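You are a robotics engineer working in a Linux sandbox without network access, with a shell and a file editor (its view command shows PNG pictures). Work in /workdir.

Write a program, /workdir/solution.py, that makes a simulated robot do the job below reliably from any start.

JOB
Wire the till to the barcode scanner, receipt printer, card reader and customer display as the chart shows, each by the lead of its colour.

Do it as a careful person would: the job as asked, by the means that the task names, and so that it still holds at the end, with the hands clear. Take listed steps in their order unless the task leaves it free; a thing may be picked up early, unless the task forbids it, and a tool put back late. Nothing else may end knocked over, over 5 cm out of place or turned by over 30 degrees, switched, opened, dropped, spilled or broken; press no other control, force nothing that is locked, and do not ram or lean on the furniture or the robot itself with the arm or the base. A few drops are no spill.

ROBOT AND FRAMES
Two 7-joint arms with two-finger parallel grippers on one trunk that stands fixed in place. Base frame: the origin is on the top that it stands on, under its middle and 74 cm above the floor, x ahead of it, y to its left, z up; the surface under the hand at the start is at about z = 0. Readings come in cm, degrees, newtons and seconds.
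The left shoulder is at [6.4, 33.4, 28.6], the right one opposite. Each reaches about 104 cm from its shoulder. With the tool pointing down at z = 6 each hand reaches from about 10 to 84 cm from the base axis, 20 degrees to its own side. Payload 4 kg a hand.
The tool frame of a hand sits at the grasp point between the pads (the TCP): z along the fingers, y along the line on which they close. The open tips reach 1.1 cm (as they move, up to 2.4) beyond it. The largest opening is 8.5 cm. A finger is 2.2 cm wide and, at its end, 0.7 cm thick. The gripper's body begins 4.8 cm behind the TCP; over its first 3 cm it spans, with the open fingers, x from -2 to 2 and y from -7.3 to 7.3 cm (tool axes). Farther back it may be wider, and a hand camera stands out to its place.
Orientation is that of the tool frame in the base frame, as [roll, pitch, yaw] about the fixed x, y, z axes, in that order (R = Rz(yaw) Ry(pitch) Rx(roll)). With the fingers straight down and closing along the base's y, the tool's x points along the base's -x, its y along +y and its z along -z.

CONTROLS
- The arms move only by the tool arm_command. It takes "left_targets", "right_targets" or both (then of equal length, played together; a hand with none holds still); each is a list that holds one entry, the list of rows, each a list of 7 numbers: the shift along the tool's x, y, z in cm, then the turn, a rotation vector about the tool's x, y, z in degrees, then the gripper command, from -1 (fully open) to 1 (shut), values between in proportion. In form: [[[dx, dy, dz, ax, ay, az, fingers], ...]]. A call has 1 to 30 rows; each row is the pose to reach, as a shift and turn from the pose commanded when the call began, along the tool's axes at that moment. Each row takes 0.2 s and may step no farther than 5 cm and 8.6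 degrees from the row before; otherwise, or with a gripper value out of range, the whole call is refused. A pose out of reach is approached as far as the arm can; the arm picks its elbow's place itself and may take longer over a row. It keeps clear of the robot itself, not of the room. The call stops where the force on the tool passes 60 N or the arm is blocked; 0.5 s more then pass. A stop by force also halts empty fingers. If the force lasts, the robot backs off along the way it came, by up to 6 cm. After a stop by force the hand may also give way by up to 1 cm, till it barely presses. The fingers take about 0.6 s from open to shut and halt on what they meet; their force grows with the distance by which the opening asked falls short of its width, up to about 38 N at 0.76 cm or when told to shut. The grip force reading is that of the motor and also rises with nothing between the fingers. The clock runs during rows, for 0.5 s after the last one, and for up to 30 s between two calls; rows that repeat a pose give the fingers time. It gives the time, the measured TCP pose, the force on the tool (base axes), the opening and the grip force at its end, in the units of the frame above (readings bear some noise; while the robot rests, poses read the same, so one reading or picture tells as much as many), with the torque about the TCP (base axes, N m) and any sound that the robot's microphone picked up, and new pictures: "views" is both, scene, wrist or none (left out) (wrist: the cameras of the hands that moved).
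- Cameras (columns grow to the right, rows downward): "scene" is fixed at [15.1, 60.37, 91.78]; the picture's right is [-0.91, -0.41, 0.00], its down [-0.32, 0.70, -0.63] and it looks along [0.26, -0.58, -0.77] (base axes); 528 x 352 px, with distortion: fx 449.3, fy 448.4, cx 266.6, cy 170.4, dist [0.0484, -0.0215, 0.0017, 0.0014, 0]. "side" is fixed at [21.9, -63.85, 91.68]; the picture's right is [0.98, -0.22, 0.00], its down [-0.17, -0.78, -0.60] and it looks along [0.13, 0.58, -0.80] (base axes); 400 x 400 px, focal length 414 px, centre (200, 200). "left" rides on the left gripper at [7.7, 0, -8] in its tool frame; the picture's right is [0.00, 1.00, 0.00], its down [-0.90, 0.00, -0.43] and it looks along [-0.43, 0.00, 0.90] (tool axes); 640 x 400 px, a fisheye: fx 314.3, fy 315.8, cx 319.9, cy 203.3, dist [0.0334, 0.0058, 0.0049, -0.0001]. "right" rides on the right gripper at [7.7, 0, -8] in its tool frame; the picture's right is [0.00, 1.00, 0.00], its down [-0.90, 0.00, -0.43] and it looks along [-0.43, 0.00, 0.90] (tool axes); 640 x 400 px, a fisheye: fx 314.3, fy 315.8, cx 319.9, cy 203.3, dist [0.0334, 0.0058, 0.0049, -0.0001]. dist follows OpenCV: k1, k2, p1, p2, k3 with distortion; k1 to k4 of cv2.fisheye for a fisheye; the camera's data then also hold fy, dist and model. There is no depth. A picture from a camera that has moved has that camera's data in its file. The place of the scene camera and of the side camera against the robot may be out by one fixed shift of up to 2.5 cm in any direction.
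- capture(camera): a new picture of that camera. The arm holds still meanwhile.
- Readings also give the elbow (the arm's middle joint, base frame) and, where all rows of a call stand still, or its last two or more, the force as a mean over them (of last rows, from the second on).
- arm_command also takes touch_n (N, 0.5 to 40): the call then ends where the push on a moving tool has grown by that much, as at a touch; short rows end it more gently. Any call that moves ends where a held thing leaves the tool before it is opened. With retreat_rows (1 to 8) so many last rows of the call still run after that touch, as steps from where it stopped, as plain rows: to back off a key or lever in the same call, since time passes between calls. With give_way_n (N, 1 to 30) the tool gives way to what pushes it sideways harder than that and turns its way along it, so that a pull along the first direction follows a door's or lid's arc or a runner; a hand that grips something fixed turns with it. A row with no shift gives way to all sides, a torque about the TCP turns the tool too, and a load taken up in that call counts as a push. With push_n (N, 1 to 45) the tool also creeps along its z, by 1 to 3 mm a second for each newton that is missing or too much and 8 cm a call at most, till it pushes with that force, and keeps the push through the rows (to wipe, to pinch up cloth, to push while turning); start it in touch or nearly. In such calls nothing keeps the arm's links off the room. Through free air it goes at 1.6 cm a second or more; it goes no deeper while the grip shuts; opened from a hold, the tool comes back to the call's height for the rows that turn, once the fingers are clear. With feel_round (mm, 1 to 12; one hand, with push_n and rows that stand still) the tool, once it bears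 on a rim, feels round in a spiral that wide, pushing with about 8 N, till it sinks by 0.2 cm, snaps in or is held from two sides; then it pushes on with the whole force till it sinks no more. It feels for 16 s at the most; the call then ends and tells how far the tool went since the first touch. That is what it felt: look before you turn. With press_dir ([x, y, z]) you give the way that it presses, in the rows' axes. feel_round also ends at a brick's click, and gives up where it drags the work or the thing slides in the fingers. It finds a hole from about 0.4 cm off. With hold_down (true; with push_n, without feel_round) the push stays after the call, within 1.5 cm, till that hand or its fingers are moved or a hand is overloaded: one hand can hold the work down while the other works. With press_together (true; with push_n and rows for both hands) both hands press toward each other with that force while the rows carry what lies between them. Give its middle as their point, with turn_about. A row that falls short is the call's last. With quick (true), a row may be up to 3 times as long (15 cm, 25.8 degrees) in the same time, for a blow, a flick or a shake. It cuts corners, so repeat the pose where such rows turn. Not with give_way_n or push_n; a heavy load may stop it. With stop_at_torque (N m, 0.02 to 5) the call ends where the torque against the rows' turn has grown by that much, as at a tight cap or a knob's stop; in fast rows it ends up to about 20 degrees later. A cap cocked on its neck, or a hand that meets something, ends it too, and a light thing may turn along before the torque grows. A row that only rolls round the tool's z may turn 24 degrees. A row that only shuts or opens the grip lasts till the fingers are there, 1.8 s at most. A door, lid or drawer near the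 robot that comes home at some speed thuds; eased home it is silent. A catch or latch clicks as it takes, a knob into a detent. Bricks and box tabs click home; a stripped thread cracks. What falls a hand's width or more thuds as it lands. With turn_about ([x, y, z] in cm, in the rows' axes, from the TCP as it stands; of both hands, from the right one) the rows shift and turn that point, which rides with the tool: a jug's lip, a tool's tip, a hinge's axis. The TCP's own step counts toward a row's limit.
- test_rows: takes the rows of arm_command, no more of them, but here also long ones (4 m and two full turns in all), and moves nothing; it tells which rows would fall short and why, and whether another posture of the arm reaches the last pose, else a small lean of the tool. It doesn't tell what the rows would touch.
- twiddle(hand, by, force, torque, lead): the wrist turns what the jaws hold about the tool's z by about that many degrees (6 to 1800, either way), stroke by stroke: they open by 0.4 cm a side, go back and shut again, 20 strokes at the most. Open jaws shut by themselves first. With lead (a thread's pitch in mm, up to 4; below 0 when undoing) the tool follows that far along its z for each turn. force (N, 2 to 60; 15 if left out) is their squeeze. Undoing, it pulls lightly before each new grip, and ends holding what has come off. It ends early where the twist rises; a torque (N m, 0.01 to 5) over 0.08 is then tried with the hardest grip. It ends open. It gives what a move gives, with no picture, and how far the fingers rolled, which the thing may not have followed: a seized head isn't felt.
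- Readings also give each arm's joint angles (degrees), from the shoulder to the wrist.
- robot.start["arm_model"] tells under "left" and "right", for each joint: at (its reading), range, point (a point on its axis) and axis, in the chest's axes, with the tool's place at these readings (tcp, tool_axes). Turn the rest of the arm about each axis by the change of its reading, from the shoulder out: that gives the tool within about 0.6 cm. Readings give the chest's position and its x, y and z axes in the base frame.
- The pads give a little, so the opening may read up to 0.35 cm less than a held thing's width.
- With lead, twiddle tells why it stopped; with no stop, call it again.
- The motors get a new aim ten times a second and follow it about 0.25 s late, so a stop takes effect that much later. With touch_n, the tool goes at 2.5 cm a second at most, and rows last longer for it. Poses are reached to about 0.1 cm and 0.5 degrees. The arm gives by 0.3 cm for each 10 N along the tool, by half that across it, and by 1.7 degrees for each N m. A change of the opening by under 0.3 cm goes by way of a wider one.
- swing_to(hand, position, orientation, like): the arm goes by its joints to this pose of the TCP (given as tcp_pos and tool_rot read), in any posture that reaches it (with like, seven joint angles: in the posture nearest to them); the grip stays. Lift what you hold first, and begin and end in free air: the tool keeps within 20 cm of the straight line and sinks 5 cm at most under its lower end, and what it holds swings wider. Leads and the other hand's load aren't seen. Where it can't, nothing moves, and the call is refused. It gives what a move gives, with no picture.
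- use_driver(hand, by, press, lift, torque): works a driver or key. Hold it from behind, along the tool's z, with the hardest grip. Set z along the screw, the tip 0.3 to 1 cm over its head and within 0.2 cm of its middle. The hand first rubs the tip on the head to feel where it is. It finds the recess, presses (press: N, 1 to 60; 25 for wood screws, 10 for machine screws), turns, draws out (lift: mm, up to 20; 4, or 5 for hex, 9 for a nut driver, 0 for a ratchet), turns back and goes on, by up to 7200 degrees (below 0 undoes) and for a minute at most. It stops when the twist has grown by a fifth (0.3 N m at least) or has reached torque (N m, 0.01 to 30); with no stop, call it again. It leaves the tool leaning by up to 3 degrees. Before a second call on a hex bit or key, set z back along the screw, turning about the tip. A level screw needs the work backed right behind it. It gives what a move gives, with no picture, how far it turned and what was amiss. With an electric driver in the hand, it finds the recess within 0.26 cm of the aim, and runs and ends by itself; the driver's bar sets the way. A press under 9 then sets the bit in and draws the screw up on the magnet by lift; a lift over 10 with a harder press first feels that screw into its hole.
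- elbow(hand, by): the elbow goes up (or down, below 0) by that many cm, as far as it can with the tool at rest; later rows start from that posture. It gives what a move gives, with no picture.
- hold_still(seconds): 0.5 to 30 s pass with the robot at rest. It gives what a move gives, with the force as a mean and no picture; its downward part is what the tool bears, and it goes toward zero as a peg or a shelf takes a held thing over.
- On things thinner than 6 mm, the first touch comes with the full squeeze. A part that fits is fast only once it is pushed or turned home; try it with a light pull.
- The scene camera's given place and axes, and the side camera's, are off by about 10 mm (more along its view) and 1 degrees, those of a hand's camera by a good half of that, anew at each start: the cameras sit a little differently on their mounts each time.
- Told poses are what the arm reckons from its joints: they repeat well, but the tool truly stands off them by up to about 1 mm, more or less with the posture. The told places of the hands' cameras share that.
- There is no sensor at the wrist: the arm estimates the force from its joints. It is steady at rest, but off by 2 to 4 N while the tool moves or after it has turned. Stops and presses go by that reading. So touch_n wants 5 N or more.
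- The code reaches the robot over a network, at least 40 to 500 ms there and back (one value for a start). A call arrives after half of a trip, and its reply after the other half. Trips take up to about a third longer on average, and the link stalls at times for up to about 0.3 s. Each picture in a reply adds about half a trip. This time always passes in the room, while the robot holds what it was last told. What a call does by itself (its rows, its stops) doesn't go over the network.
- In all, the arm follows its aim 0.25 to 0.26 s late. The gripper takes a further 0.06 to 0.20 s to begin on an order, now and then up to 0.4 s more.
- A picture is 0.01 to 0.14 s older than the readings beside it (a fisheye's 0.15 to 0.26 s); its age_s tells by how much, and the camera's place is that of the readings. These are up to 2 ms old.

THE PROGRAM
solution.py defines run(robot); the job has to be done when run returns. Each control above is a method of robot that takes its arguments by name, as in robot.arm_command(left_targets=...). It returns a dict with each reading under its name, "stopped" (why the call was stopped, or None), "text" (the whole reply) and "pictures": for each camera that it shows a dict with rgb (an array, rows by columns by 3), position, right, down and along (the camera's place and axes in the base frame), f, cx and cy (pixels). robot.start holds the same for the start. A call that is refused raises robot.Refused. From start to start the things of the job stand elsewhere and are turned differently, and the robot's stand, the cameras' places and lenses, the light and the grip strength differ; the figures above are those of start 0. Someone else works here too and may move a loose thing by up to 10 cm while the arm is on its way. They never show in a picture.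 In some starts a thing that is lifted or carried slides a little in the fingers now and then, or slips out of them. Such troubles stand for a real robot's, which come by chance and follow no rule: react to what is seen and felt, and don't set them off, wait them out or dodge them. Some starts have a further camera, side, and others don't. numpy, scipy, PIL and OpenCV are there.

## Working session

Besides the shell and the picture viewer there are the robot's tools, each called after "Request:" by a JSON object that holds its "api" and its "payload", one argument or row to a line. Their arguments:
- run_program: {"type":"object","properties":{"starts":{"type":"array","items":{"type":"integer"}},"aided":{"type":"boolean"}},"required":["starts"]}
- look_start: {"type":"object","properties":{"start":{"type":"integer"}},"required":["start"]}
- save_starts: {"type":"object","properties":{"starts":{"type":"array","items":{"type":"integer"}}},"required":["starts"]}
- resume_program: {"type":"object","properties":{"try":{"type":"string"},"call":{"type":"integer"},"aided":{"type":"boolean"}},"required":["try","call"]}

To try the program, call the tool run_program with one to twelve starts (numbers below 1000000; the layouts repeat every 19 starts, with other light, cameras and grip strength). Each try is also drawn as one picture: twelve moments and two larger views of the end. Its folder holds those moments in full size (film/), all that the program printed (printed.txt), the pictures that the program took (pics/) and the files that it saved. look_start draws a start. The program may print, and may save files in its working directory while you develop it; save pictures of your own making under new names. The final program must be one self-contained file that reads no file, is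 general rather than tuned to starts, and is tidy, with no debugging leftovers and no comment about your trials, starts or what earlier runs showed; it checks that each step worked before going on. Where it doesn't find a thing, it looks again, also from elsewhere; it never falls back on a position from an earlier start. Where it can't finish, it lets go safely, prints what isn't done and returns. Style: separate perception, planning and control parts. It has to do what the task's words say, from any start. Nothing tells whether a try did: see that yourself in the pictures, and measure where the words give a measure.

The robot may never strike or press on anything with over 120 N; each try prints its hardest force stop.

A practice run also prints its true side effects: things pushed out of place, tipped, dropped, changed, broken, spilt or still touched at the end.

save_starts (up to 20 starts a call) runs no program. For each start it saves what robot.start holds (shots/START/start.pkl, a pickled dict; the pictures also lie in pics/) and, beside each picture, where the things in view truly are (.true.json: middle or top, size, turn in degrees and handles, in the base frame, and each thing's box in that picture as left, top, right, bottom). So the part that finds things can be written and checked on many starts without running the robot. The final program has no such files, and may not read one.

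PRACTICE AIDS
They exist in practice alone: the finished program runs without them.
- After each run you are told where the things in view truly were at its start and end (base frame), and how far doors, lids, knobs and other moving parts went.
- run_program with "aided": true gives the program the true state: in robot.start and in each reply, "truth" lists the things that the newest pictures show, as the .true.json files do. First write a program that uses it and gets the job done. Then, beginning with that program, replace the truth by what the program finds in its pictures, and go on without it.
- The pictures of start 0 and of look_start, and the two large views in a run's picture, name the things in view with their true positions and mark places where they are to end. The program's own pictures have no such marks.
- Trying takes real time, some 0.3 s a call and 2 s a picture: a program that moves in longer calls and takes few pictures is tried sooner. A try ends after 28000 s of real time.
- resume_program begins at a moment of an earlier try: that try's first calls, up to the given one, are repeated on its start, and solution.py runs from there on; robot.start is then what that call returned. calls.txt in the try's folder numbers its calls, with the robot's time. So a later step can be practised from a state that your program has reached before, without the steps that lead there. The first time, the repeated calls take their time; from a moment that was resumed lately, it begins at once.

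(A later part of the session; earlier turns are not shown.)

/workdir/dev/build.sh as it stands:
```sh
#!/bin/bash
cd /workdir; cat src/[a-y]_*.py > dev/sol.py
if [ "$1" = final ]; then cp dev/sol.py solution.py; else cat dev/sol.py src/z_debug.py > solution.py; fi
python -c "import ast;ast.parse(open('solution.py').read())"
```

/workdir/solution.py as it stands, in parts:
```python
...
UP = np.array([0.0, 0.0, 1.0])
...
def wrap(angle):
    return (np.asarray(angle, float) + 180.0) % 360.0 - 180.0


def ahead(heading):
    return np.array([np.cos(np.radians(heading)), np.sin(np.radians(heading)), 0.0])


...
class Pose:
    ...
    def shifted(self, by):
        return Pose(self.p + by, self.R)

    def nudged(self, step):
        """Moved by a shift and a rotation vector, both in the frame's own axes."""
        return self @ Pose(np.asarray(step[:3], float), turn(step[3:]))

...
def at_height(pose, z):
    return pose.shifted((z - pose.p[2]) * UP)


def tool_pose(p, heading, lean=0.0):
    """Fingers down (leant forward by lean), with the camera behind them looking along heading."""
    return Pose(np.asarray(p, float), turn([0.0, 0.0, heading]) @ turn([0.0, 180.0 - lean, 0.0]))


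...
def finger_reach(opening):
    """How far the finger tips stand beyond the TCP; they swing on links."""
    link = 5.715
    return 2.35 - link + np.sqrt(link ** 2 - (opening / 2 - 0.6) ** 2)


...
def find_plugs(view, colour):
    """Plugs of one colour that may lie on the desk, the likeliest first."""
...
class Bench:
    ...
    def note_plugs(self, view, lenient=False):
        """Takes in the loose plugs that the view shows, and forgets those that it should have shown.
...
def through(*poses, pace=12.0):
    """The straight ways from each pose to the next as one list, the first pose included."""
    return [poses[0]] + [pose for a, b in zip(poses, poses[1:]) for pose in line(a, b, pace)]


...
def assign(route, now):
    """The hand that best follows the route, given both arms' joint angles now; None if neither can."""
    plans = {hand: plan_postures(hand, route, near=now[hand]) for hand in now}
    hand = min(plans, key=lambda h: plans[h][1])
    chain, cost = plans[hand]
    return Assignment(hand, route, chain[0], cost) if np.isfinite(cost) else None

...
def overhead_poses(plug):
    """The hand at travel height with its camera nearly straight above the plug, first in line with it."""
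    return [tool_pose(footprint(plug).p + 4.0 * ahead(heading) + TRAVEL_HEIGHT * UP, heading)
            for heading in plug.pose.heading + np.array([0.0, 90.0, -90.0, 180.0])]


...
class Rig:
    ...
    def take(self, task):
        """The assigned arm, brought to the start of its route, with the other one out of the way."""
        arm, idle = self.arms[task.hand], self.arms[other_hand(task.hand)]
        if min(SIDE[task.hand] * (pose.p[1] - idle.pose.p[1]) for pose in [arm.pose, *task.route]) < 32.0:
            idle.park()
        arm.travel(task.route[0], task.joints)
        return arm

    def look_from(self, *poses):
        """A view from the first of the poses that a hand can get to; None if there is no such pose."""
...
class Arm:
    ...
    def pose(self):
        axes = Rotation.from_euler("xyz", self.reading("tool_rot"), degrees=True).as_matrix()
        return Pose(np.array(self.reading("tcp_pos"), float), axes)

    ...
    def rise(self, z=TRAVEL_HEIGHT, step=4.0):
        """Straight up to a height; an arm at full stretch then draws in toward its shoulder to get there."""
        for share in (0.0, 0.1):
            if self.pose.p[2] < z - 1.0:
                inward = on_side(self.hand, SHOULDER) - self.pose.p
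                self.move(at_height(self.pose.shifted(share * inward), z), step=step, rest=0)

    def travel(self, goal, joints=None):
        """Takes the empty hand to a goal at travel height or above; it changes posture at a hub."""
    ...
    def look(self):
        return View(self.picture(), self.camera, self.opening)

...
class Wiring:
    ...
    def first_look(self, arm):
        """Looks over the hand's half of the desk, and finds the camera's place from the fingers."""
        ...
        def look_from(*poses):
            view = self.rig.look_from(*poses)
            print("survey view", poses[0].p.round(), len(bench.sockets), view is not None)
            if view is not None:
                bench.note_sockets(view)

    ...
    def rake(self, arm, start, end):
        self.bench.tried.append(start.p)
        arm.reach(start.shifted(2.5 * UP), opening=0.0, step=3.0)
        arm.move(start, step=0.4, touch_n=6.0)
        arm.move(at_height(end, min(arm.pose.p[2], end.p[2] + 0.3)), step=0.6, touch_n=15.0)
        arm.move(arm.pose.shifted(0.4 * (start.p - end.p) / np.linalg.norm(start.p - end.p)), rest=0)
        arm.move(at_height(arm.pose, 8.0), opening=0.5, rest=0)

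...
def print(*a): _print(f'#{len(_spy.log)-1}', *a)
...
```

View /tmp/a.png

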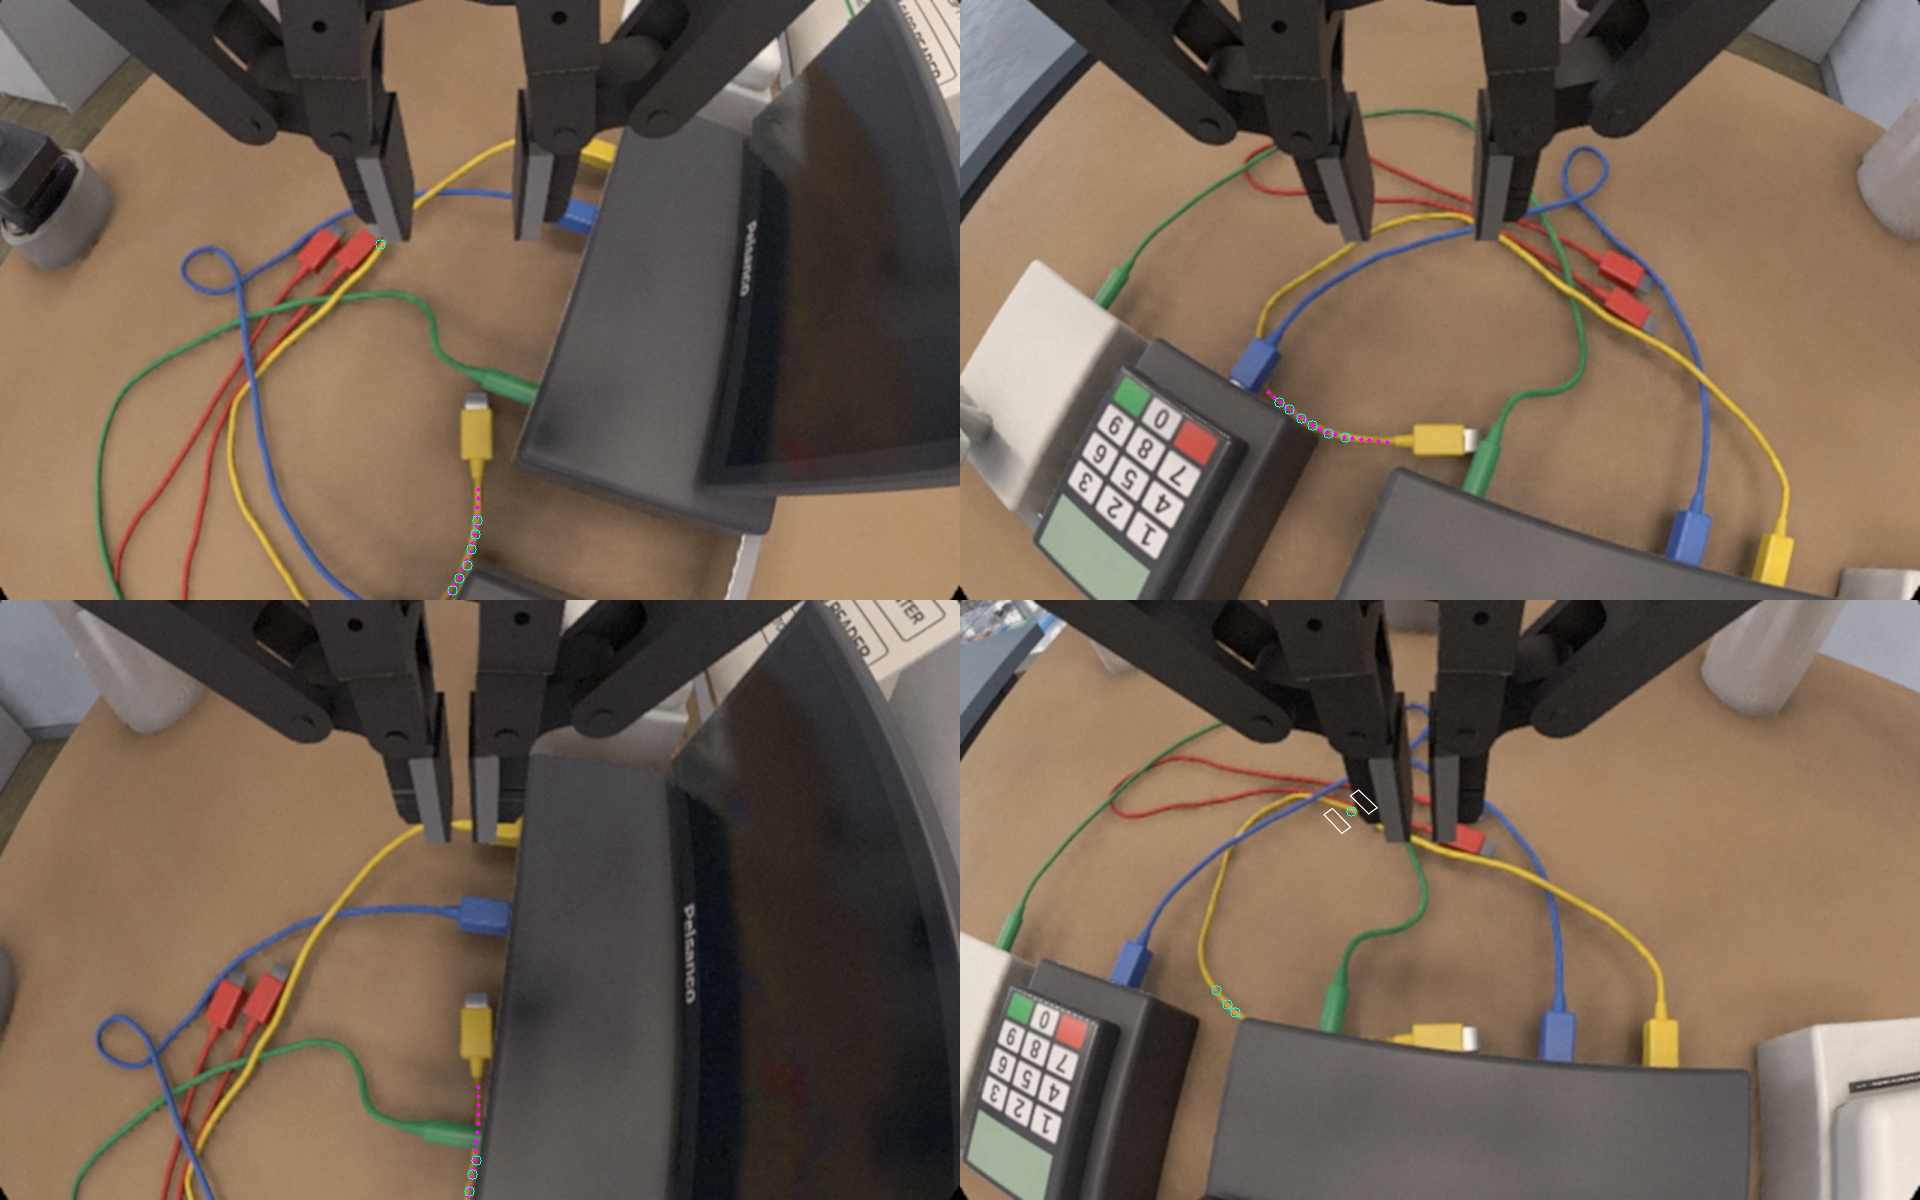

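```bash
cd /workdir && dev/build.sh final && cat >> solution.py <<'E'


def run(robot):
    job = Wiring(robot); rig = job.rig; arm = rig.arms["left"]
    things = [t for t in robot.start["truth"] if "plug" in str(t.get("name", t))]
    print(things[:2])
    job.bench.note_plugs(job.first_look(arm))
    for plug, off in zip([p for p in job.bench.plugs if p.score > 0.8 and 22 < p.pose.p[0] < 37][:4], (0.5, 0.9, 0.5, 0.9)):
        heading = plug.pose.heading + 90.0
        heading = heading if abs(wrap(heading)) < 90 else heading + 180.0
        tips = plug.pose.p * (1, 1, 0) - off * ahead(heading) + 0.3 * UP
        start = tool_pose(tips, heading, 10.0).nudged([0, 0, -finger_reach(0.0), 0, 0, 0])
        arm.travel(at_height(start, 18.0))
        job.rake(arm, start, start.shifted(-5.0 * ahead(heading)))
        arm.rise(); arm.travel(tool_pose(plug.pose.p * (1, 1, 0) + 18 * UP + 3 * ahead(heading), heading))
        print(plug.colour, plug.pose.p.round(1), round(heading), [(q.pose.p.round(1), round(q.score, 2)) for q in find_plugs(arm.look(), plug.colour)][:3])
E
```

```text
(no output)
```

Request:
{"api": "run_program", "payload": {
  "starts": [2],
  "aided": true
}}

```text
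start 2: the program crashed; ended at 30 s after 7 calls; force stops 0; side effects: none; picture: runs/027_start2/film.png
truly, at the start (base frame, cm): red lead middle [22.3, 12.1, 0.3]; red plug middle [34.0, 24.6, 0.6], turned -17.0 degrees; red plug middle [29.4, 26.0, 0.6], turned -17.0 degrees; yellow lead middle [20.2, -3.8, 0.3]; yellow plug middle [32.9, 7.8, 0.6], turned -23.0 degrees; yellow plug middle [28.5, 9.6, 0.6], turned -23.0 degrees; blue lead middle [52.1, 50.2, 0.3]; blue plug middle [47.5, 33.9, 0.7], turned 157.0 degrees; blue plug middle [43.1, 35.7, 0.7], turned 158.0 degrees; green lead middle [48.4, 38.0, 0.3]; green plug middle [45.5, 21.3, 0.6], turned 163.0 degrees; green plug middle [40.9, 22.9, 0.6], turned 162.0 degrees; till middle [48.5, 9.1, 9.7], turned -136.0 degrees; card reader middle [34.3, -7.4, 4.0], turned -135.0 degrees; customer display middle [24.7, -17.0, 7.3], turned -135.0 degrees; receipt printer middle [65.1, 23.3, 4.7], turned -135.0 degrees
truly, at the end (base frame, cm): red lead middle [22.3, 12.1, 0.3]; red plug middle [34.0, 24.6, 0.6], turned -17.0 degrees; red plug middle [29.4, 26.0, 0.6], turned -17.0 degrees; yellow lead middle [20.2, -3.8, 0.3]; yellow plug middle [32.9, 7.8, 0.6], turned -23.0 degrees; yellow plug middle [28.5, 9.6, 0.6], turned -23.0 degrees; blue lead middle [52.1, 50.2, 0.3]; blue plug middle [47.5, 33.9, 0.7], turned 157.0 degrees; blue plug middle [43.1, 35.7, 0.7], turned 158.0 degrees; green lead middle [48.4, 38.0, 0.3]; green plug middle [45.5, 21.3, 0.6], turned 163.0 degrees; green plug middle [40.9, 22.9, 0.6], turned 162.0 degrees; till middle [48.5, 9.1, 9.7], turned -136.0 degrees; card reader middle [34.3, -7.4, 4.0], turned -135.0 degrees; customer display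 middle [24.7, -17.0, 7.3], turned -135.0 degrees; receipt printer middle [65.1, 23.3, 4.7], turned -135.0 degrees
[{'name': 'red plug', 'centre': [34.0, 24.6, 0.6], 'size': [1.7, 1.1, 4.7], 'yaw': -17.0, 'tilt': 90, 'foot_top_z': [0.0, 1.1]}, {'name': 'red plug', 'centre': [29.4, 26.0, 0.6], 'size': [1.7, 1.1, 4.7], 'yaw': -17.0, 'tilt': 90, 'foot_top_z': [0.0, 1.1]}]
Traceback (most recent call last):
  File "solution.py", line 2509, in run
    job.rake(arm, start, start.shifted(-5.0 * ahead(heading)))
    ~~~~~~~~^^^^^^^^^^^^^^^^^^^^^^^^^^^^^^^^^^^^^^^^^^^^^^^^^^
  File "solution.py", line 2250, in rake
    arm.reach(start.shifted(2.5 * UP), opening=0.0, step=3.0)
    ~~~~~~~~~^^^^^^^^^^^^^^^^^^^^^^^^^^^^^^^^^^^^^^^^^^^^^^^^
  File "solution.py", line 1896, in reach
    raise Setback(f"the {self.hand} hand was held up on its way")
<run_path>.Setback: the left hand was held up on its way
```

```bash
cd /workdir && dev/build.sh final && cat >> solution.py <<'E'


def run(robot):
    job = Wiring(robot); rig = job.rig
    for arm in rig.arms.values():
        job.bench.note_plugs(job.first_look(arm))
    plugs = {p.colour: p for p in sorted(job.bench.plugs, key=lambda p: -(p.pose.p[0] - p.pose.p[1])) if p.score > 0.8}
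    for plug, off in zip(plugs.values(), (0.5, 0.9, 0.6, 0.6)):
        heading = plug.pose.heading + 90.0
        heading = heading if abs(wrap(heading + 45)) < 90 else heading + 180.0
        tips = plug.pose.p * (1, 1, 0) - off * ahead(heading) + 0.3 * UP
        start = tool_pose(tips, heading, 10.0).nudged([0, 0, -finger_reach(0.0), 0, 0, 0])
        end = start.shifted(-5.0 * ahead(heading))
        task = assign(through(at_height(start, 18.0), start, end), rig.joints)
        if task:
            arm = rig.take(task)
            job.rake(arm, start, end)
            view = rig.look_from(*overhead_poses(plug))
            print(plug.colour, plug.pose.p.round(1), round(heading), [(q.pose.p.round(1), round(q.score, 2)) for q in find_plugs(view, plug.colour)][:3])
E
```

```text
(no output)
```

Request:
{"api": "run_program", "payload": {
  "starts": [2],
  "aided": true
}}

```text
start 2: the program ran to its end; ended at 212 s after 74 calls; force stops 0; side effects: none; picture: runs/028_start2/film.png
truly, at the start (base frame, cm): red lead middle [22.3, 12.1, 0.3]; red plug middle [34.0, 24.6, 0.6], turned -17.0 degrees; red plug middle [29.4, 26.0, 0.6], turned -17.0 degrees; yellow lead middle [20.2, -3.8, 0.3]; yellow plug middle [32.9, 7.8, 0.6], turned -23.0 degrees; yellow plug middle [28.5, 9.6, 0.6], turned -23.0 degrees; blue lead middle [52.1, 50.2, 0.3]; blue plug middle [47.5, 33.9, 0.7], turned 157.0 degrees; blue plug middle [43.1, 35.7, 0.7], turned 158.0 degrees; green lead middle [48.4, 38.0, 0.3]; green plug middle [45.5, 21.3, 0.6], turned 163.0 degrees; green plug middle [40.9, 22.9, 0.6], turned 162.0 degrees; till middle [48.5, 9.1, 9.7], turned -136.0 degrees; card reader middle [34.3, -7.4, 4.0], turned -135.0 degrees;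 customer display middle [24.7, -17.0, 7.3], turned -135.0 degrees; receipt printer middle [65.1, 23.3, 4.7], turned -135.0 degrees
truly, at the end (base frame, cm): red lead middle [22.0, 12.3, 0.3]; red plug middle [32.9, 25.3, 0.6], turned -13.0 degrees; red plug middle [29.5, 26.0, 0.6], turned -18.0 degrees; yellow lead middle [19.8, -3.7, 0.3]; yellow plug middle [32.9, 7.8, 0.6], turned -23.0 degrees; yellow plug middle [25.6, 11.1, 0.6], turned -12.0 degrees; blue lead middle [52.1, 50.2, 0.3]; blue plug middle [47.5, 33.9, 0.7], turned 157.0 degrees; blue plug middle [43.0, 35.7, 0.7], turned 159.0 degrees; green lead middle [48.4, 38.0, 0.3]; green plug middle [45.5, 21.3, 0.6], turned 163.0 degrees; green plug middle [40.9, 22.9, 0.6], turned 162.0 degrees; till roll middle [29.0, -43.1, 3.3], turned -110.0 degrees; till middle [48.5, 9.1, 9.7], turned -136.0 degrees; receipt printer middle [65.1, 23.3, 4.7], turned -135.0 degrees; card reader middle [34.3, -7.4, 4.0], turned -135.0 degrees
yellow [32.6  8.1  0.6] 337 [(array([32.8,  7.7,  0.6]), 0.93), (array([25.5, 11.2,  0.6]), 0.92), (array([32.5,  7. ,  0.6]), 0.35)]
green [40.6 23.4  0.6] -18 [(array([40.9, 23.2,  0.6]), 0.94), (array([45.5, 21.6,  0.6]), 0.94), (array([41.2, 23.9,  0.6]), 0.57)]
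blue [42.9 35.6  0.7] -21 [(array([42.9, 36. ,  0.7]), 0.97), (array([47.5, 34.1,  0.7]), 0.96)]
red [29.2 26.   0.6] 342 [(array([29.4, 25.9,  0.6]), 0.94), (array([32.8, 25.2,  0.6]), 0.94), (array([29.1, 25.3,  0.6]), 0.39)]
```

```bash
cd /workdir && ls src dev | head -120 && wc -l src/*.py && cat dev/build.sh
```

```text
dev:
ba.py
ba2.py
brief.py
build.sh
calls.py
cam.py
col.py
creep.py
crop.py
devtrack.py
dist.py
ed.py
face.py
fing.py
fing2.py
fitshape.py
fk.py
gripstat.py
held.py
hub.py
inhand.py
kin.py
l.py
lay.py
lib0.py
moved.py
multi.py
pics.py
q1.py
q2.py
q3.py
q4.py
q5.py
q6.py
q7.py
q8.py
q9.py
rect.py
resume.py
resume2.py
rolls.py
show.py
snag.py
snagshow.py
sol.py
t1.py
t117.py
t214.py
t25.py
t65.py
t65b.py
tb.py
tcal.py
tcal2.py
tcmp.py
tcol.py
tcrook.py
tcrowd.py
tdet.py
tdrape.py
tdrape2.py
tfollow.py
thand.py
tilts.py
times.py
tk.py
tk2.py
tlabel.py
tlabel2.py
tmarks.py
tover.py
tpair.py
tplan.py
tplug.py
tprof.py
track.py
trap.py
trap2.py
trap3.py
troll.py
tseat.py
tslip.py
tslip2.py
tsock.py
tspots.py
tstripe.py
tstripe2.py
tsurvey.py
ttug.py
util.py

src:
a_head.py
b_view.py
c_sockets.py
d_plugs.py
e_bench.py
f_kinematics.py
g_grasps.py
h_arms.py
i_job.py
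z_debug.py
   141 src/a_head.py
   234 src/b_view.py
   207 src/c_sockets.py
   341 src/d_plugs.py
   272 src/e_bench.py
   127 src/f_kinematics.py
   476 src/g_grasps.py
   188 src/h_arms.py
   509 src/i_job.py
    43 src/z_debug.py
  2538 total
#!/bin/bash
cd /workdir; cat src/[a-y]_*.py > dev/sol.py
if [ "$1" = final ]; then cp dev/sol.py solution.py; else cat dev/sol.py src/z_debug.py > solution.py; fi
python -c "import ast;ast.parse(open('solution.py').read())"
```

```bash
cd /workdir && cat src/g_grasps.py
```

```text
# ======================================================================================
# Planning: grasps
# ======================================================================================

TRAVEL_HEIGHT, LIFT_HEIGHT, CLOSE_HEIGHT = 18.0, 12.0, 8.5      # of the TCP; the last is for a close look
APPROACH = 3.3                                  # the fingers go the last stretch to a grasp along themselves
STATIONS = (-0.35, -0.1, -0.7, -1.0, -1.3)      # of the pads along a plug that is to be plugged in
FOOT_ROOM = 18.0                                # no plug is laid down nearer to the robot's columns
CROWDED = 0.12                                  # cm2 of other things that a grasp may disregard


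@dataclass
class Grasp:
    """Where the pads close: a level frame on the desk, with x along what they grip."""
    frame: Pose
    width: float
    opening: float
    crowding: float = 0.0
    tilt: tuple = (0.0, 0.0)    # the hand's roll about that x, and its lean toward it

    @property
    def on_body(self):
        return self.width > 2 * BOOT[1]

    @property
    def tool(self):
        """The tips reach nearly to the desk, but pass over any cables that lie beside a plug's body."""
        if any(self.tilt):
            tips = self.frame.nudged([0.0, 0.0, 0.65 * self.width, *self.tilt, 0.0])
            tool = tips @ tool_pose(finger_reach(self.width) * UP, 0.0)
            lowest = tool.carry(hand_outline(self.opening))[:, 2].min()
            return backed(tool, (lowest - 0.1) / tool.R[2, 2])
        gap = 0.07 if not self.on_body else 0.2 if self.crowding < CROWDED else min(0.5, self.width / 3)
        return tool_pose(self.frame.p + (finger_reach(self.width) + gap) * UP, self.frame.heading)


def footprint(plug, along=0.0):
    return level_pose(plug.pose.p * (1, 1, 0) + along * ahead(plug.pose.heading), plug.pose.heading)


def body_grasps(plug, stations=STATIONS):
    """The grasps by which a plug can be plugged in, the best first."""
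    width = plug.shape.width
    return [Grasp(footprint(plug, station), width, width + slack) for slack in (1.6, 1.1, 0.75) for station in stations]


def handling_grasps(plug, cable):
    """All grasps by which a plug can be moved about, the best first: its body, its boot, its cable."""
    rear = [Grasp(frame, 2 * CABLE_RADIUS, opening) for frame in cable for opening in (2.4, 1.6)]
    return body_grasps(plug) + rear[:4] + body_grasps(plug, (0.6, 1.2, 1.8, -1.8)) + rear[4:]


def tugging_grasps(bench, view, colour, point):
    """Grasps on those stretches of a cable that run toward a point and to no seated plug, the nearest first."""
    starts = [level_pose(view.on_desk(seat.carry((1.0, 0.0, 0.0))), seat.heading) for seat in bench.seats(colour)]
    anchored = [frame.p for start in starts for frame in trace_cable(view, Plug(colour, start), length=25.0)]
    ways = [(spot.local(point)[:2], spot) for spot in cable_spots(view, colour)
            if all(np.linalg.norm(spot.p - p) > 0.8 for p in anchored)]
    toward = sorted(((x + 2.0 * abs(y), spot) for (x, y), spot in ways if 4.5 < x < 18.0 and abs(y) < 0.7 * x),
                    key=lambda way: way[0])
    return [Grasp(spot, 2 * CABLE_RADIUS, opening) for _, spot in toward for opening in (2.4, 2.0, 1.6)]


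@cache
def hand_outline(opening):
    """Points on the edges of the fingers, the gripper's body and its camera, in the tool frame."""
    half, tip = opening / 2, finger_reach(opening)
    z, x, y = np.array([(-24.0, 4.6, 4.6), (-9.5, 4.0, 4.6), (-9.0, 2.0, 6.7), (-7.2, 2.0, max(6.7, half + 3.0)),
                        (tip - 5.1, 1.9, half + 3.15), (tip - 4.3, 1.4, half + 2.8), (tip - 3.3, 1.1, half + 1.5),
                        (tip, 1.1, half + 0.75)]).T
    zs = np.r_[np.arange(z[0], -9.0, 2.0), np.arange(-9.0, tip, 0.5), tip]
    body = [np.column_stack([a * np.interp(zs, z, x), b * np.interp(zs, z, y), zs])
            for a, b in grid([-1, 1], [-1, -0.5, 0, 0.5, 1])]
    return np.concatenate(body + [grid([5.0, 7.5, 10.0], [-2.3, 0.0, 2.3], [-12.0, -9.0, -6.5])])


def room(bench, tools, opening):
    """How clear of the appliances and the seated plugs the hand stays in all of these poses."""
    return bench.clearance(np.concatenate([tool.carry(hand_outline(opening)) for tool in tools]))


def cornered(bench, plug):
    return not any(room(bench, [grasp.tool], grasp.opening) > 0.25 for grasp in body_grasps(plug))


def neighbours(bench, plug):
    """Points all over the other loose plugs."""
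    points = [np.zeros((0, 3))]
    for other in bench.plugs:
        if other.colour != plug.colour or not overlapping(other, plug):
            body, boot, tip = plug_parts(other.shape)
            points.append(other.pose.carry(np.concatenate([body, body * (0.3, 1.0, 1.0), boot, tip])))
    return np.concatenate(points)


def any_within(points, frame, half_length, half_width):
    return bool(np.any(np.all(np.abs(frame.local(points)[:, :2]) < (half_length, half_width), axis=1)))


def taken_area(views, frame, xs, ys, ignored=None, fine=True):
    """How much of a patch of desk no view shows to be clear; the ignored plug or colour counts as clear."""
    dx, dy, zs = (0.2, 0.12, np.arange(0.15, 2.6, 0.3)) if fine else (0.3, 0.3, (0.2, 0.7))
    points = frame.carry(grid(np.arange(*xs, dx), np.arange(*ys, dy), zs))
    taken = np.ones(len(points), bool)
    for view in views:
        uv = view.project(points)
        thing = remap(view.things, uv) > 0.5
        if ignored is not None:
            mask = view.near_colour[ignored] if ignored in COLOURS else silhouette(view, ignored, 1.25)
            thing &= remap(mask, uv) < 0.15
        taken &= thing | (remap(view.free, uv) < 0.99)
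    return taken.reshape(-1, len(zs)).any(axis=1).sum() * dx * dy


def crowding(views, grasp, plug):
    """The areas of things where the fingers come down, of other leads where they close, and of its own lead there."""
    half, xs = grasp.opening / 2, (-PAD_HALF - 0.2, PAD_HALF + 0.21)
    between = (min(grasp.width / 2 + 0.25, half - 0.1) if grasp.on_body else 0.0, half)

    def taken(ys, ignored=None):
        return sum(taken_area(views, grasp.frame, xs, sorted(side * np.array(ys)), ignored) for side in (-1, 1))

    foreign = taken(between, plug.colour)
    return taken((half - 0.05, half + 0.9)), foreign, max(taken(between, plug) - foreign, 0.0) if grasp.on_body else 0.0


def rated(bench, views, plug, grasps):
    """Those of the grasps for which the hand has room, each with its cost.

    Other cables beside a plug's body lie under the tips and matter little, unless they hang from a plug close by.
    """
    others = neighbours(bench, plug)
    across = plug.pose.carry(grid(np.concatenate([crossings(view, plug) for view in views]), [0.0], [0.0]))
    hanging = any(np.linalg.norm(seat.p - plug.pose.p) < 12.0 for colour in COLOURS for seat in bench.seats(colour))
    for rank, grasp in enumerate(grasps):
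        if room(bench, [grasp.tool], grasp.opening) > 0.25:
            under, foreign, own = crowding(views, grasp, plug)
            grasp = replace(grasp, crowding=under + foreign + own)
            risk = grasp.crowding * (1.0 if hanging else 0.5) if grasp.on_body else under + 3.0 * foreign
            barred = (own > 0.15 or any_within(others, grasp.frame, PAD_HALF + 0.1, grasp.opening / 2 + 0.9)
                      or any_within(across, grasp.frame, PAD_HALF + 0.2, 1.0))
            yield 0.005 * rank + max(risk - CROWDED, 0.0) + 2.0 * barred + bench.tries(grasp.frame.p), grasp


def direct_grasp(bench, views, plug, slack=0.0):
    """The best grasp for plugging in; None if the plug had better be moved first, which counts less each time."""
    cost, grasp = min(rated(bench, views, plug, body_grasps(plug)), key=lambda r: r[0], default=(np.inf, None))
    return grasp if cost < 0.3 + 0.2 * bench.shifts[plug.colour] + slack and plug.score > SURE else None


def picking_way(grasp):
    return [backed(grasp.tool, APPROACH), grasp.tool, at_height(grasp.tool, LIFT_HEIGHT)]


def square_in_hand(tool, plug):
    """The plug in the tool's frame once the pads have centred it and turned it square to them."""
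    x, _, z = tool.local(plug.pose.p)
    return Pose(np.array([x, 0.0, z]), turn([0.0, 180.0, 0.0]))


def rolled_grasp(bench, arm, plug, roll):
    """A grasp square to the sides of a plug that lies on its edge; None if the hand can't take one."""
    width = plug.shape.width
    for station in STATIONS if abs(roll) < 65.0 else ():
        grasp = Grasp(footprint(plug, station), width, width + 0.6, tilt=(np.clip(roll + 8.0 * np.sign(roll), -38, 38), 0))
        way = through(at_height(arm.pose, CLOSE_HEIGHT), *picking_way(grasp))
        if room(bench, way, grasp.opening) > 0.2 and np.isfinite(plan_postures(arm.hand, way, start=arm.joints)[1]):
            return grasp
    return None


def trails(plug, grasp):
    """Whether the grasp is so far back on the cable that the plug hangs loose from it."""
    return np.linalg.norm(grasp.frame.p - plug.pose.p) > 4.0


def lift_off(plug, grasp):
    """The tool's first step off the desk; it draws back where the plug trails, or a lead lies on its front."""
    draw = trails(plug, grasp) or np.any(crossings(plug.view, plug) > plug.pose.local(grasp.frame.p)[0])
    return -3.0 * draw * ahead(grasp.frame.heading) + 1.2 * UP


# ======================================================================================
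# Planning: routes, and the order of work
# ======================================================================================

def overhead_poses(plug):
    """The hand at travel height with its camera nearly straight above the plug, first in line with it."""
    return [tool_pose(footprint(plug).p + 4.0 * ahead(heading) + TRAVEL_HEIGHT * UP, heading)
            for heading in plug.pose.heading + np.array([0.0, 90.0, -90.0, 180.0])]


def socket_view_pose(socket, aside=0.0, back=7.0, height=TRAVEL_HEIGHT, lean=0.0):
    """The hand before and above the socket, which it sees below its fingers."""
    spot = socket.p * (1, 1, 0) - back * ahead(socket.heading) + aside * leftward(socket.heading)
    return tool_pose(spot + height * UP, socket.heading, lean)


def next_row_view(bench, looked):
    """From where to look next along the row of appliances, as far as its line is known."""
    if not bench.sockets:
        return tool_pose((28.0, 0.0, 24.0), 35.0 * (len(looked) % 3 - 1), 10.0)
    best = min(bench.sockets, key=lambda s: s.error)
    row = replace(best, heading=float(np.median([s.heading for s in bench.sockets])))
    good = [seated_pose(row).local(s.p)[1] for s in bench.sockets if s.error < 0.12]
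    known = [seated_pose(row).local(s.p)[1] for s in bench.sockets]
    before = [seated_pose(row).local(pose.p)[1] for pose in looked]

    def need(aside):
        unseen = min([abs(aside - y) for y in good] + [12.0])
        beyond = max(aside - max(known), min(known) - aside, 0.0)
        return unseen - 0.7 * max(beyond - 10.0, 0.0) - sum(max(14.0 - abs(aside - y), 0.0) for y in before)

    return socket_view_pose(row, max(np.arange(-90.0, 91.0, 2.0), key=need), back=9.0, lean=15.0)


def till_front(bench):
    """A socket that stands for the middle of the till's front."""
    sockets = [bench.ports[colour, TILL] for colour in COLOURS]
    return replace(sockets[0], p=np.mean([socket.p for socket in sockets], axis=0))


def search_poses(bench):
    """Places from which to look down on the desk before the row, the likeliest first."""
    places = ((0, 10), (22, 10), (-22, 10), (10, 24), (-10, 24), (42, 10), (-42, 10), (30, 26), (-30, 26))
    return [socket_view_pose(till_front(bench), aside, back, 24.0, -12.0) for aside, back in places]


def plugging_route(plug, socket):
    """The tool's way from above the plug, down to it and on to the socket."""
    tool = body_grasps(plug)[0].tool
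    home = seated_pose(socket) @ plug.pose.inverse() @ tool
    return through(overhead_poses(plug)[0], tool, at_height(tool, LIFT_HEIGHT), socket_view_pose(socket), home)


def undraping_route(bench, tool, place):
    """The way by which a held plug lifts its lead off the appliance at that place, and draws it clear."""
    inward = ahead(till_front(bench).heading)
    spots = [place * (1, 1, 0) - back * inward for back in (12.0, 20.0)]
    return [Pose(spot * max(1.0, (FOOT_ROOM + 6.0) / np.linalg.norm(spot)) + 38.0 * UP, tool.R) for spot in spots]


def awkwardness(bench, plug):
    """How much trouble it looks to be to take the plug as it lies."""
    if cornered(bench, plug):
        return 4.0
    if direct_grasp(bench, [plug.view], plug) is not None:
        return 0.0
    grasps = handling_grasps(plug, trace_cable(plug.view, plug, length=6.0))
    return 1.5 + 1.5 * min([cost for cost, _ in rated(bench, [plug.view], plug, grasps)] + [2.0])


def lead_costs(bench):
    """How little it suits to go on with each lead of which a loose plug is known.

    A half-done lead comes first, then a draped one, then those that lie near the till, before others hang over them.
    """
    costs = {}
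    for colour in {plug.colour for plug in bench.plugs}:
        own = [0.5 * bench.clearance(plug.pose.p[None], False) + 0.6 * np.linalg.norm(plug.pose.p - till_front(bench).p)
               for plug in bench.plugs if plug.colour == colour]
        caged = [seated_pose(bench.ports[port]).local(plug.pose.p)
                 for port, plug in product(bench.open_ports(colour), bench.plugs) if plug.colour != colour]
        costs[colour] = (np.mean(own) + 4.0 * sum(np.exp(-(x / 9.0) ** 4 - (y / 4.0) ** 4) for x, y, _ in caged)
                         - 20.0 * (colour in bench.drapes))
    return {colour: min(costs.values()) - 12.0 if len(bench.open_ports(colour)) == 1 else cost
            for colour, cost in costs.items()}


def task_cost(bench, plug, port, now):
    """How little it suits to put this plug into this port of its lead, apart from how it lies.

    The till comes before a device, which a pull on its lead would drag.
    """
    socket, colour = bench.ports[port], plug.colour
    seat, task = seated_pose(socket), assign(plugging_route(plug, socket), now)
    cost = 0.1 * min(task.cost if task else np.inf, 40.0) + 0.05 * np.linalg.norm(plug.pose.p - socket.p)
    cost += 2.0 * (plug.score <= SURE) + 2.0 * (port[1] == DEVICE)
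    filled = [bench.ports[c, end].p for c, end in bench.filled if end == TILL]
    cost += 1.5 * (min((np.linalg.norm(p - bench.ports[colour, TILL].p) for p in filled), default=0.0) > 8.0)
    far_end = bench.ports[colour, DEVICE if port[1] == TILL else TILL]
    for other in (other for other in bench.plugs if other.colour == colour and other is not plug):
        cost += 1.0 * (plug.pose.local(other.pose.p)[1] * seat.local(far_end.p)[1] < 0.0)
        cost -= 2.5 * (bench.clearance(other.pose.p[None], False) < 7.0)
    return cost


def next_task(bench, failures, now):
    """The plug and the port to go on with; None if no plug is known for any open port."""
    leads, options = lead_costs(bench), []
    for plug in (plug for plug in bench.plugs if bench.open_ports(plug.colour)):
        cost = leads[plug.colour] + awkwardness(bench, plug)
        options += [(cost + task_cost(bench, plug, port, now) + 3.0 * failures[port], (plug, port))
                    for port in bench.open_ports(plug.colour)]
    return min(options, key=lambda option: option[0])[1] if options else None


# ======================================================================================
# Planning: moving a plug to where it can be taken
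# ======================================================================================

@dataclass
class Manoeuvre:
    """A plug moved on the desk, in a grasp or, with none, raked by the shut fingers."""
    cost: float
    task: Assignment
    route: list
    grasp: Grasp
    result: Plug


def cheapest(*manoeuvres):
    return min(filter(None, manoeuvres), key=lambda manoeuvre: manoeuvre.cost, default=None)


def frames_round(frame, trailing):
    """Level frames near one; for a plug that trails behind its cable, only those that draw it back."""
    ways = ([(180.0 + bend, bend) for bend in range(-60, 61, 20)] if trailing
            else product(range(0, 360, 30), (0.0, -35.0, 35.0)))
    return [frame.nudged([*distance * ahead(bearing), 0.0, 0.0, twist])
            for (bearing, twist), distance in product(ways, (4.0, 6.0, 8.0, 11.0, 14.0))]


def frames_before_till(bench):
    """Level frames all over the desk before the till, facing it."""
    front = till_front(bench)
    middle = level_pose(front.p * (1, 1, 0), front.heading)
    return [middle.nudged([x, y, 0, 0, 0, 0]) for x, y in grid(np.arange(-25.0, -8.0, 3.0), np.arange(-30.0, 31.0, 3.0))]


def clear_spots(bench, views, plug, grasp, frames, origin, margin=7.0):
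    """Where the grasp could lay the plug down, the clearest and nearest to origin first: (grasp, plug) there."""
    others, spots = neighbours(bench, plug), []
    around = grasp.frame.carry(grid(np.arange(-6.0, 3.0, 0.2), np.arange(-3.0, 3.0, 0.2), [0.3]))
    dragged = [colour for colour in COLOURS if plug.view.sample(plug.view.colour[colour], around).max() > 0.8
               or len(bench.seats(colour)) == 2 and bench.span(colour, grasp.frame.p) < LEAD_LENGTH]

    def strain(colour, frame, limit):
        return max(bench.span(colour, frame.p) - max(limit, bench.span(colour, grasp.frame.p)), 0.0)

    for frame in frames:
        grip, there = replace(grasp, frame=frame), replace(plug, pose=frame @ grasp.frame.inverse() @ plug.pose)
        if (bench.before_row(there.pose.p) and not strain(plug.colour, frame, LEAD_REACH)
                and min(np.linalg.norm(there.pose.p), np.linalg.norm(frame.p) + 3.0, from_feet(there.pose.p)) > FOOT_ROOM
                and room(bench, [grip.tool], grasp.opening) > 0.8 and room(bench, [body_grasps(there)[0].tool], 3.3) > 2.0):
            way = origin.step_to(frame)
            cost = (taken_area(views, footprint(there), (-2.6, 2.8), (-2.4, 2.5), plug.colour, fine=False)
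                    + taken_area(views, frame, (-1.4, 1.5), (-1.5, 1.6), plug.colour, fine=False)
                    + 0.3 * taken_area(views, footprint(there), (-1.8, 1.2), (-2.4, 2.5), fine=False)
                    + 6.0 * any_within(others, footprint(there), 3.5, 3.2) + 2.0 * bench.tries(there.pose.p)
                    + 0.03 * margin * max(margin - bench.clearance(there.pose.p[None], False), 0.0)
                    + 2.0 * sum(strain(colour, frame, NEARLY_TAUT) for colour in dragged)
                    + 0.12 * np.linalg.norm(way[:3]) + 0.008 * abs(way[5]))
            spots.append((cost, grip, there))
    return [spot[1:] for spot in sorted(spots, key=lambda spot: spot[0])]


def plan_shift(bench, plug, grasps, socket, now):
    """The best way to lift a plug to where it can be taken to its socket, or to draw it clear by its cable."""
    views = [plug.view]
    grasps = sorted(rated(bench, views, plug, grasps), key=lambda r: r[0])
    reachable = (r for r in grasps if assign(through(at_height(r[1].tool, TRAVEL_HEIGHT), r[1].tool), now))
    for cost, grasp in islice(reachable, 6):
        trailing = trails(plug, grasp)
        for frames in [frames_round(grasp.frame, trailing)] + [frames_before_till(bench)] * (not trailing):
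            spots = clear_spots(bench, views, plug, grasp, frames, grasp.frame)
            useful = (spot for spot in spots[:60] if trailing or assign(plugging_route(spot[1], socket), now))
            for grip, there in islice(useful, 8):
                route, lift = [grasp.tool, grasp.tool.shifted(lift_off(plug, grasp))], 2.0 * UP
                if not trailing:
                    lift = np.clip(0.35 * np.linalg.norm(grip.frame.p - grasp.frame.p), 3.0, 10.0) * UP
                    route.append(route[-1].shifted(lift - UP))
                route += [grip.tool.shifted(lift), grip.tool]
                task = assign(through(at_height(route[0], TRAVEL_HEIGHT), *route), now)
                if task is not None and room(bench, through(*route, pace=2.0), grasp.width) > 0.2:
                    return Manoeuvre(cost, task, route, grasp, there)
    return None


def plan_rake(bench, plug, now):
    """The best way to scrape a plug away from a front with the shut fingers; None if there is none."""
    socket = min(bench.ports.values(), key=lambda s: np.linalg.norm(s.p - plug.pose.p))
    inward, options = ahead(socket.heading), []
    pull = -np.clip(8.0 - bench.clearance(plug.pose.p[None], False), 3.0, 7.0) * inward
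    spots = [(footprint(plug, x).p, r) for x, r in ((0.0, plug.shape.width / 2), (-2.5, BOOT[2]), (1.8, 0.5))]
    spots += [(frame.p, CABLE_RADIUS) for frame in trace_cable(plug.view, plug)[1:12:2]]
    sides = plug.pose.carry(grid(np.linspace(-0.5, 0.5, 11), [-0.5, 0.5], [0.0]) * (plug.shape.length, plug.shape.width, 0))
    for (rank, (spot, radius)), short in product(enumerate(spots), np.arange(0.0, 1.6, 0.15)):
        x, y, _ = level_pose(spot, socket.heading).local(sides).T
        tips = spot + (np.max(x[np.abs(y) < 0.8], initial=radius) + PAD_HALF + 0.25 - short) * inward + 0.3 * UP
        start = tool_pose(tips, socket.heading, 10.0).nudged([0, 0, -finger_reach(0.0), 0, 0, 0])
        if room(bench, line(start.shifted(-0.1 * pull), start.shifted(pull), pace=1.0), 0.0) > 0.15:
            swept = taken_area([plug.view], level_pose(spot, socket.heading), (-4.0, 2.8), (-1.0, 1.0), plug.colour)
            worn = bench.tries(start.p) + 0.3 * bench.shifts[plug.colour]
            options.append((0.3 + 0.6 * short + 0.04 * rank + 0.05 * swept + worn, start))
    for cost, start in sorted(options, key=lambda option: option[0])[:6]:
        route = [start, start.shifted(pull)]
        task = assign(through(at_height(start, TRAVEL_HEIGHT), *route), now)
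        if task is not None:
            return Manoeuvre(cost, task, route, None, replace(plug, pose=plug.pose.shifted(0.7 * pull)))
    return None


def plan_manoeuvre(bench, plug, socket, now):
    best = cheapest(plan_shift(bench, plug, handling_grasps(plug, trace_cable(plug.view, plug)), socket, now),
                    plan_rake(bench, plug, now) if cornered(bench, plug) else None)
    return best or plan_tug(bench, plug.view, plug.colour, plug.pose.p, now)


def plan_tug(bench, view, colour, point, now):
    """The best way to draw a lead by its cable away from a point; None if there is none."""
    there = Plug(colour, level_pose(point * (1, 1, 0), 0.0), view=view)
    return plan_shift(bench, there, tugging_grasps(bench, view, colour, point), None, now)


def shaking_route(bench, tool):
    """The way of a wide-open hand, as low as there is room for, that rolls a snagged cable off either finger."""
    for z in np.arange(LIFT_HEIGHT - 2.0, 30.0, 3.0):
        route = [at_height(tool, z).nudged([0.0, 0.0, 0.0, roll, 0.0, 0.0]) for roll in (0.0, 30.0, -30.0, 0.0)]
        if room(bench, through(*route, pace=4.0), WIDE_OPEN) > 0.5:
            return route
    return []


def plan_laying(bench, view, load, margin):
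    """The tool's way to a clear spot near the hand on which to lay its load, and the plug there."""
    arm = load.arm
    below = level_pose(arm.pose.p * (1, 1, 0), tool_heading(arm.pose))
    for frames in [below] + frames_round(below, False), frames_before_till(bench):
        for grip, there in clear_spots(bench, [view], load.plug, load.grasp, frames, below, margin)[:40]:
            route = [at_height(grip.tool, TRAVEL_HEIGHT), grip.tool.shifted(2.5 * UP), grip.tool]
            way = through(arm.pose, *route)
            if room(bench, way, grip.opening) > 0.5 and np.isfinite(plan_postures(arm.hand, way, start=arm.joints)[1]):
                return route, there
    return None


# ======================================================================================
# Planning: turning over a plug that lies on its narrow side
# ======================================================================================

@dataclass
class Handover:
    """The hands meet in the air, a quarter turn apart about the plug: the giver at offer, the taker at take."""
    giver: Assignment
    offer: Pose
    taker: Assignment
    take: Pose


def handover_grasps(plug):
    """The giver's grasp, which leans out over the plug's tip, and the taker's as it would be on the desk."""
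    width, height = plug.shape.width, plug.shape.height
    return (Grasp(footprint(plug, 1.2), height, height + 1.4, tilt=(0.0, 25.0)),
            Grasp(footprint(plug, -1.0), width, width + 1.2))


def plan_handover(bench, plug, socket, now):
    """The best way to pass the plug to a hand that can take it to the socket; None if there is none."""
    (grasp, hold), options = handover_grasps(plug), []
    down = [at_height(grasp.tool, TRAVEL_HEIGHT), *picking_way(grasp)]
    held = plug.pose.inverse() @ hold.tool
    places = grid((24.0, 30.0, 36.0), np.arange(-20.0, 21.0, 10.0), (-30.0, 0.0, 30.0))
    for (giver, taker), (x, y, heading) in product(permutations(HANDS), places):
        meeting = level_pose((x, y, 15.0), heading).nudged([0.0, 0.0, 0.0, -45.0 * SIDE[taker], 0.0, 0.0])
        offer, take = meeting @ rolled(plug, -90.0 * SIDE[taker]).pose.inverse() @ grasp.tool, meeting @ held
        if (bench.span(plug.colour, meeting.p) < LEAD_REACH and room(bench, down, grasp.opening) > 0.25
                and room(bench, [offer, take], hold.opening) > 3.0):
            giving = assign(through(*down, offer, backed(offer, 12.0)), {giver: now[giver]})
            taking = giving and assign(through(backed(take, 12.0), take, socket_view_pose(socket),
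                                               seated_pose(socket) @ held), {taker: now[taker]})
            if taking is not None:
                cost = giving.cost + taking.cost + 0.1 * np.linalg.norm(meeting.p - plug.pose.p)
                options.append((cost, Handover(giving, offer, taking, take)))
    return min(options, key=lambda option: option[0])[1] if options else None
```

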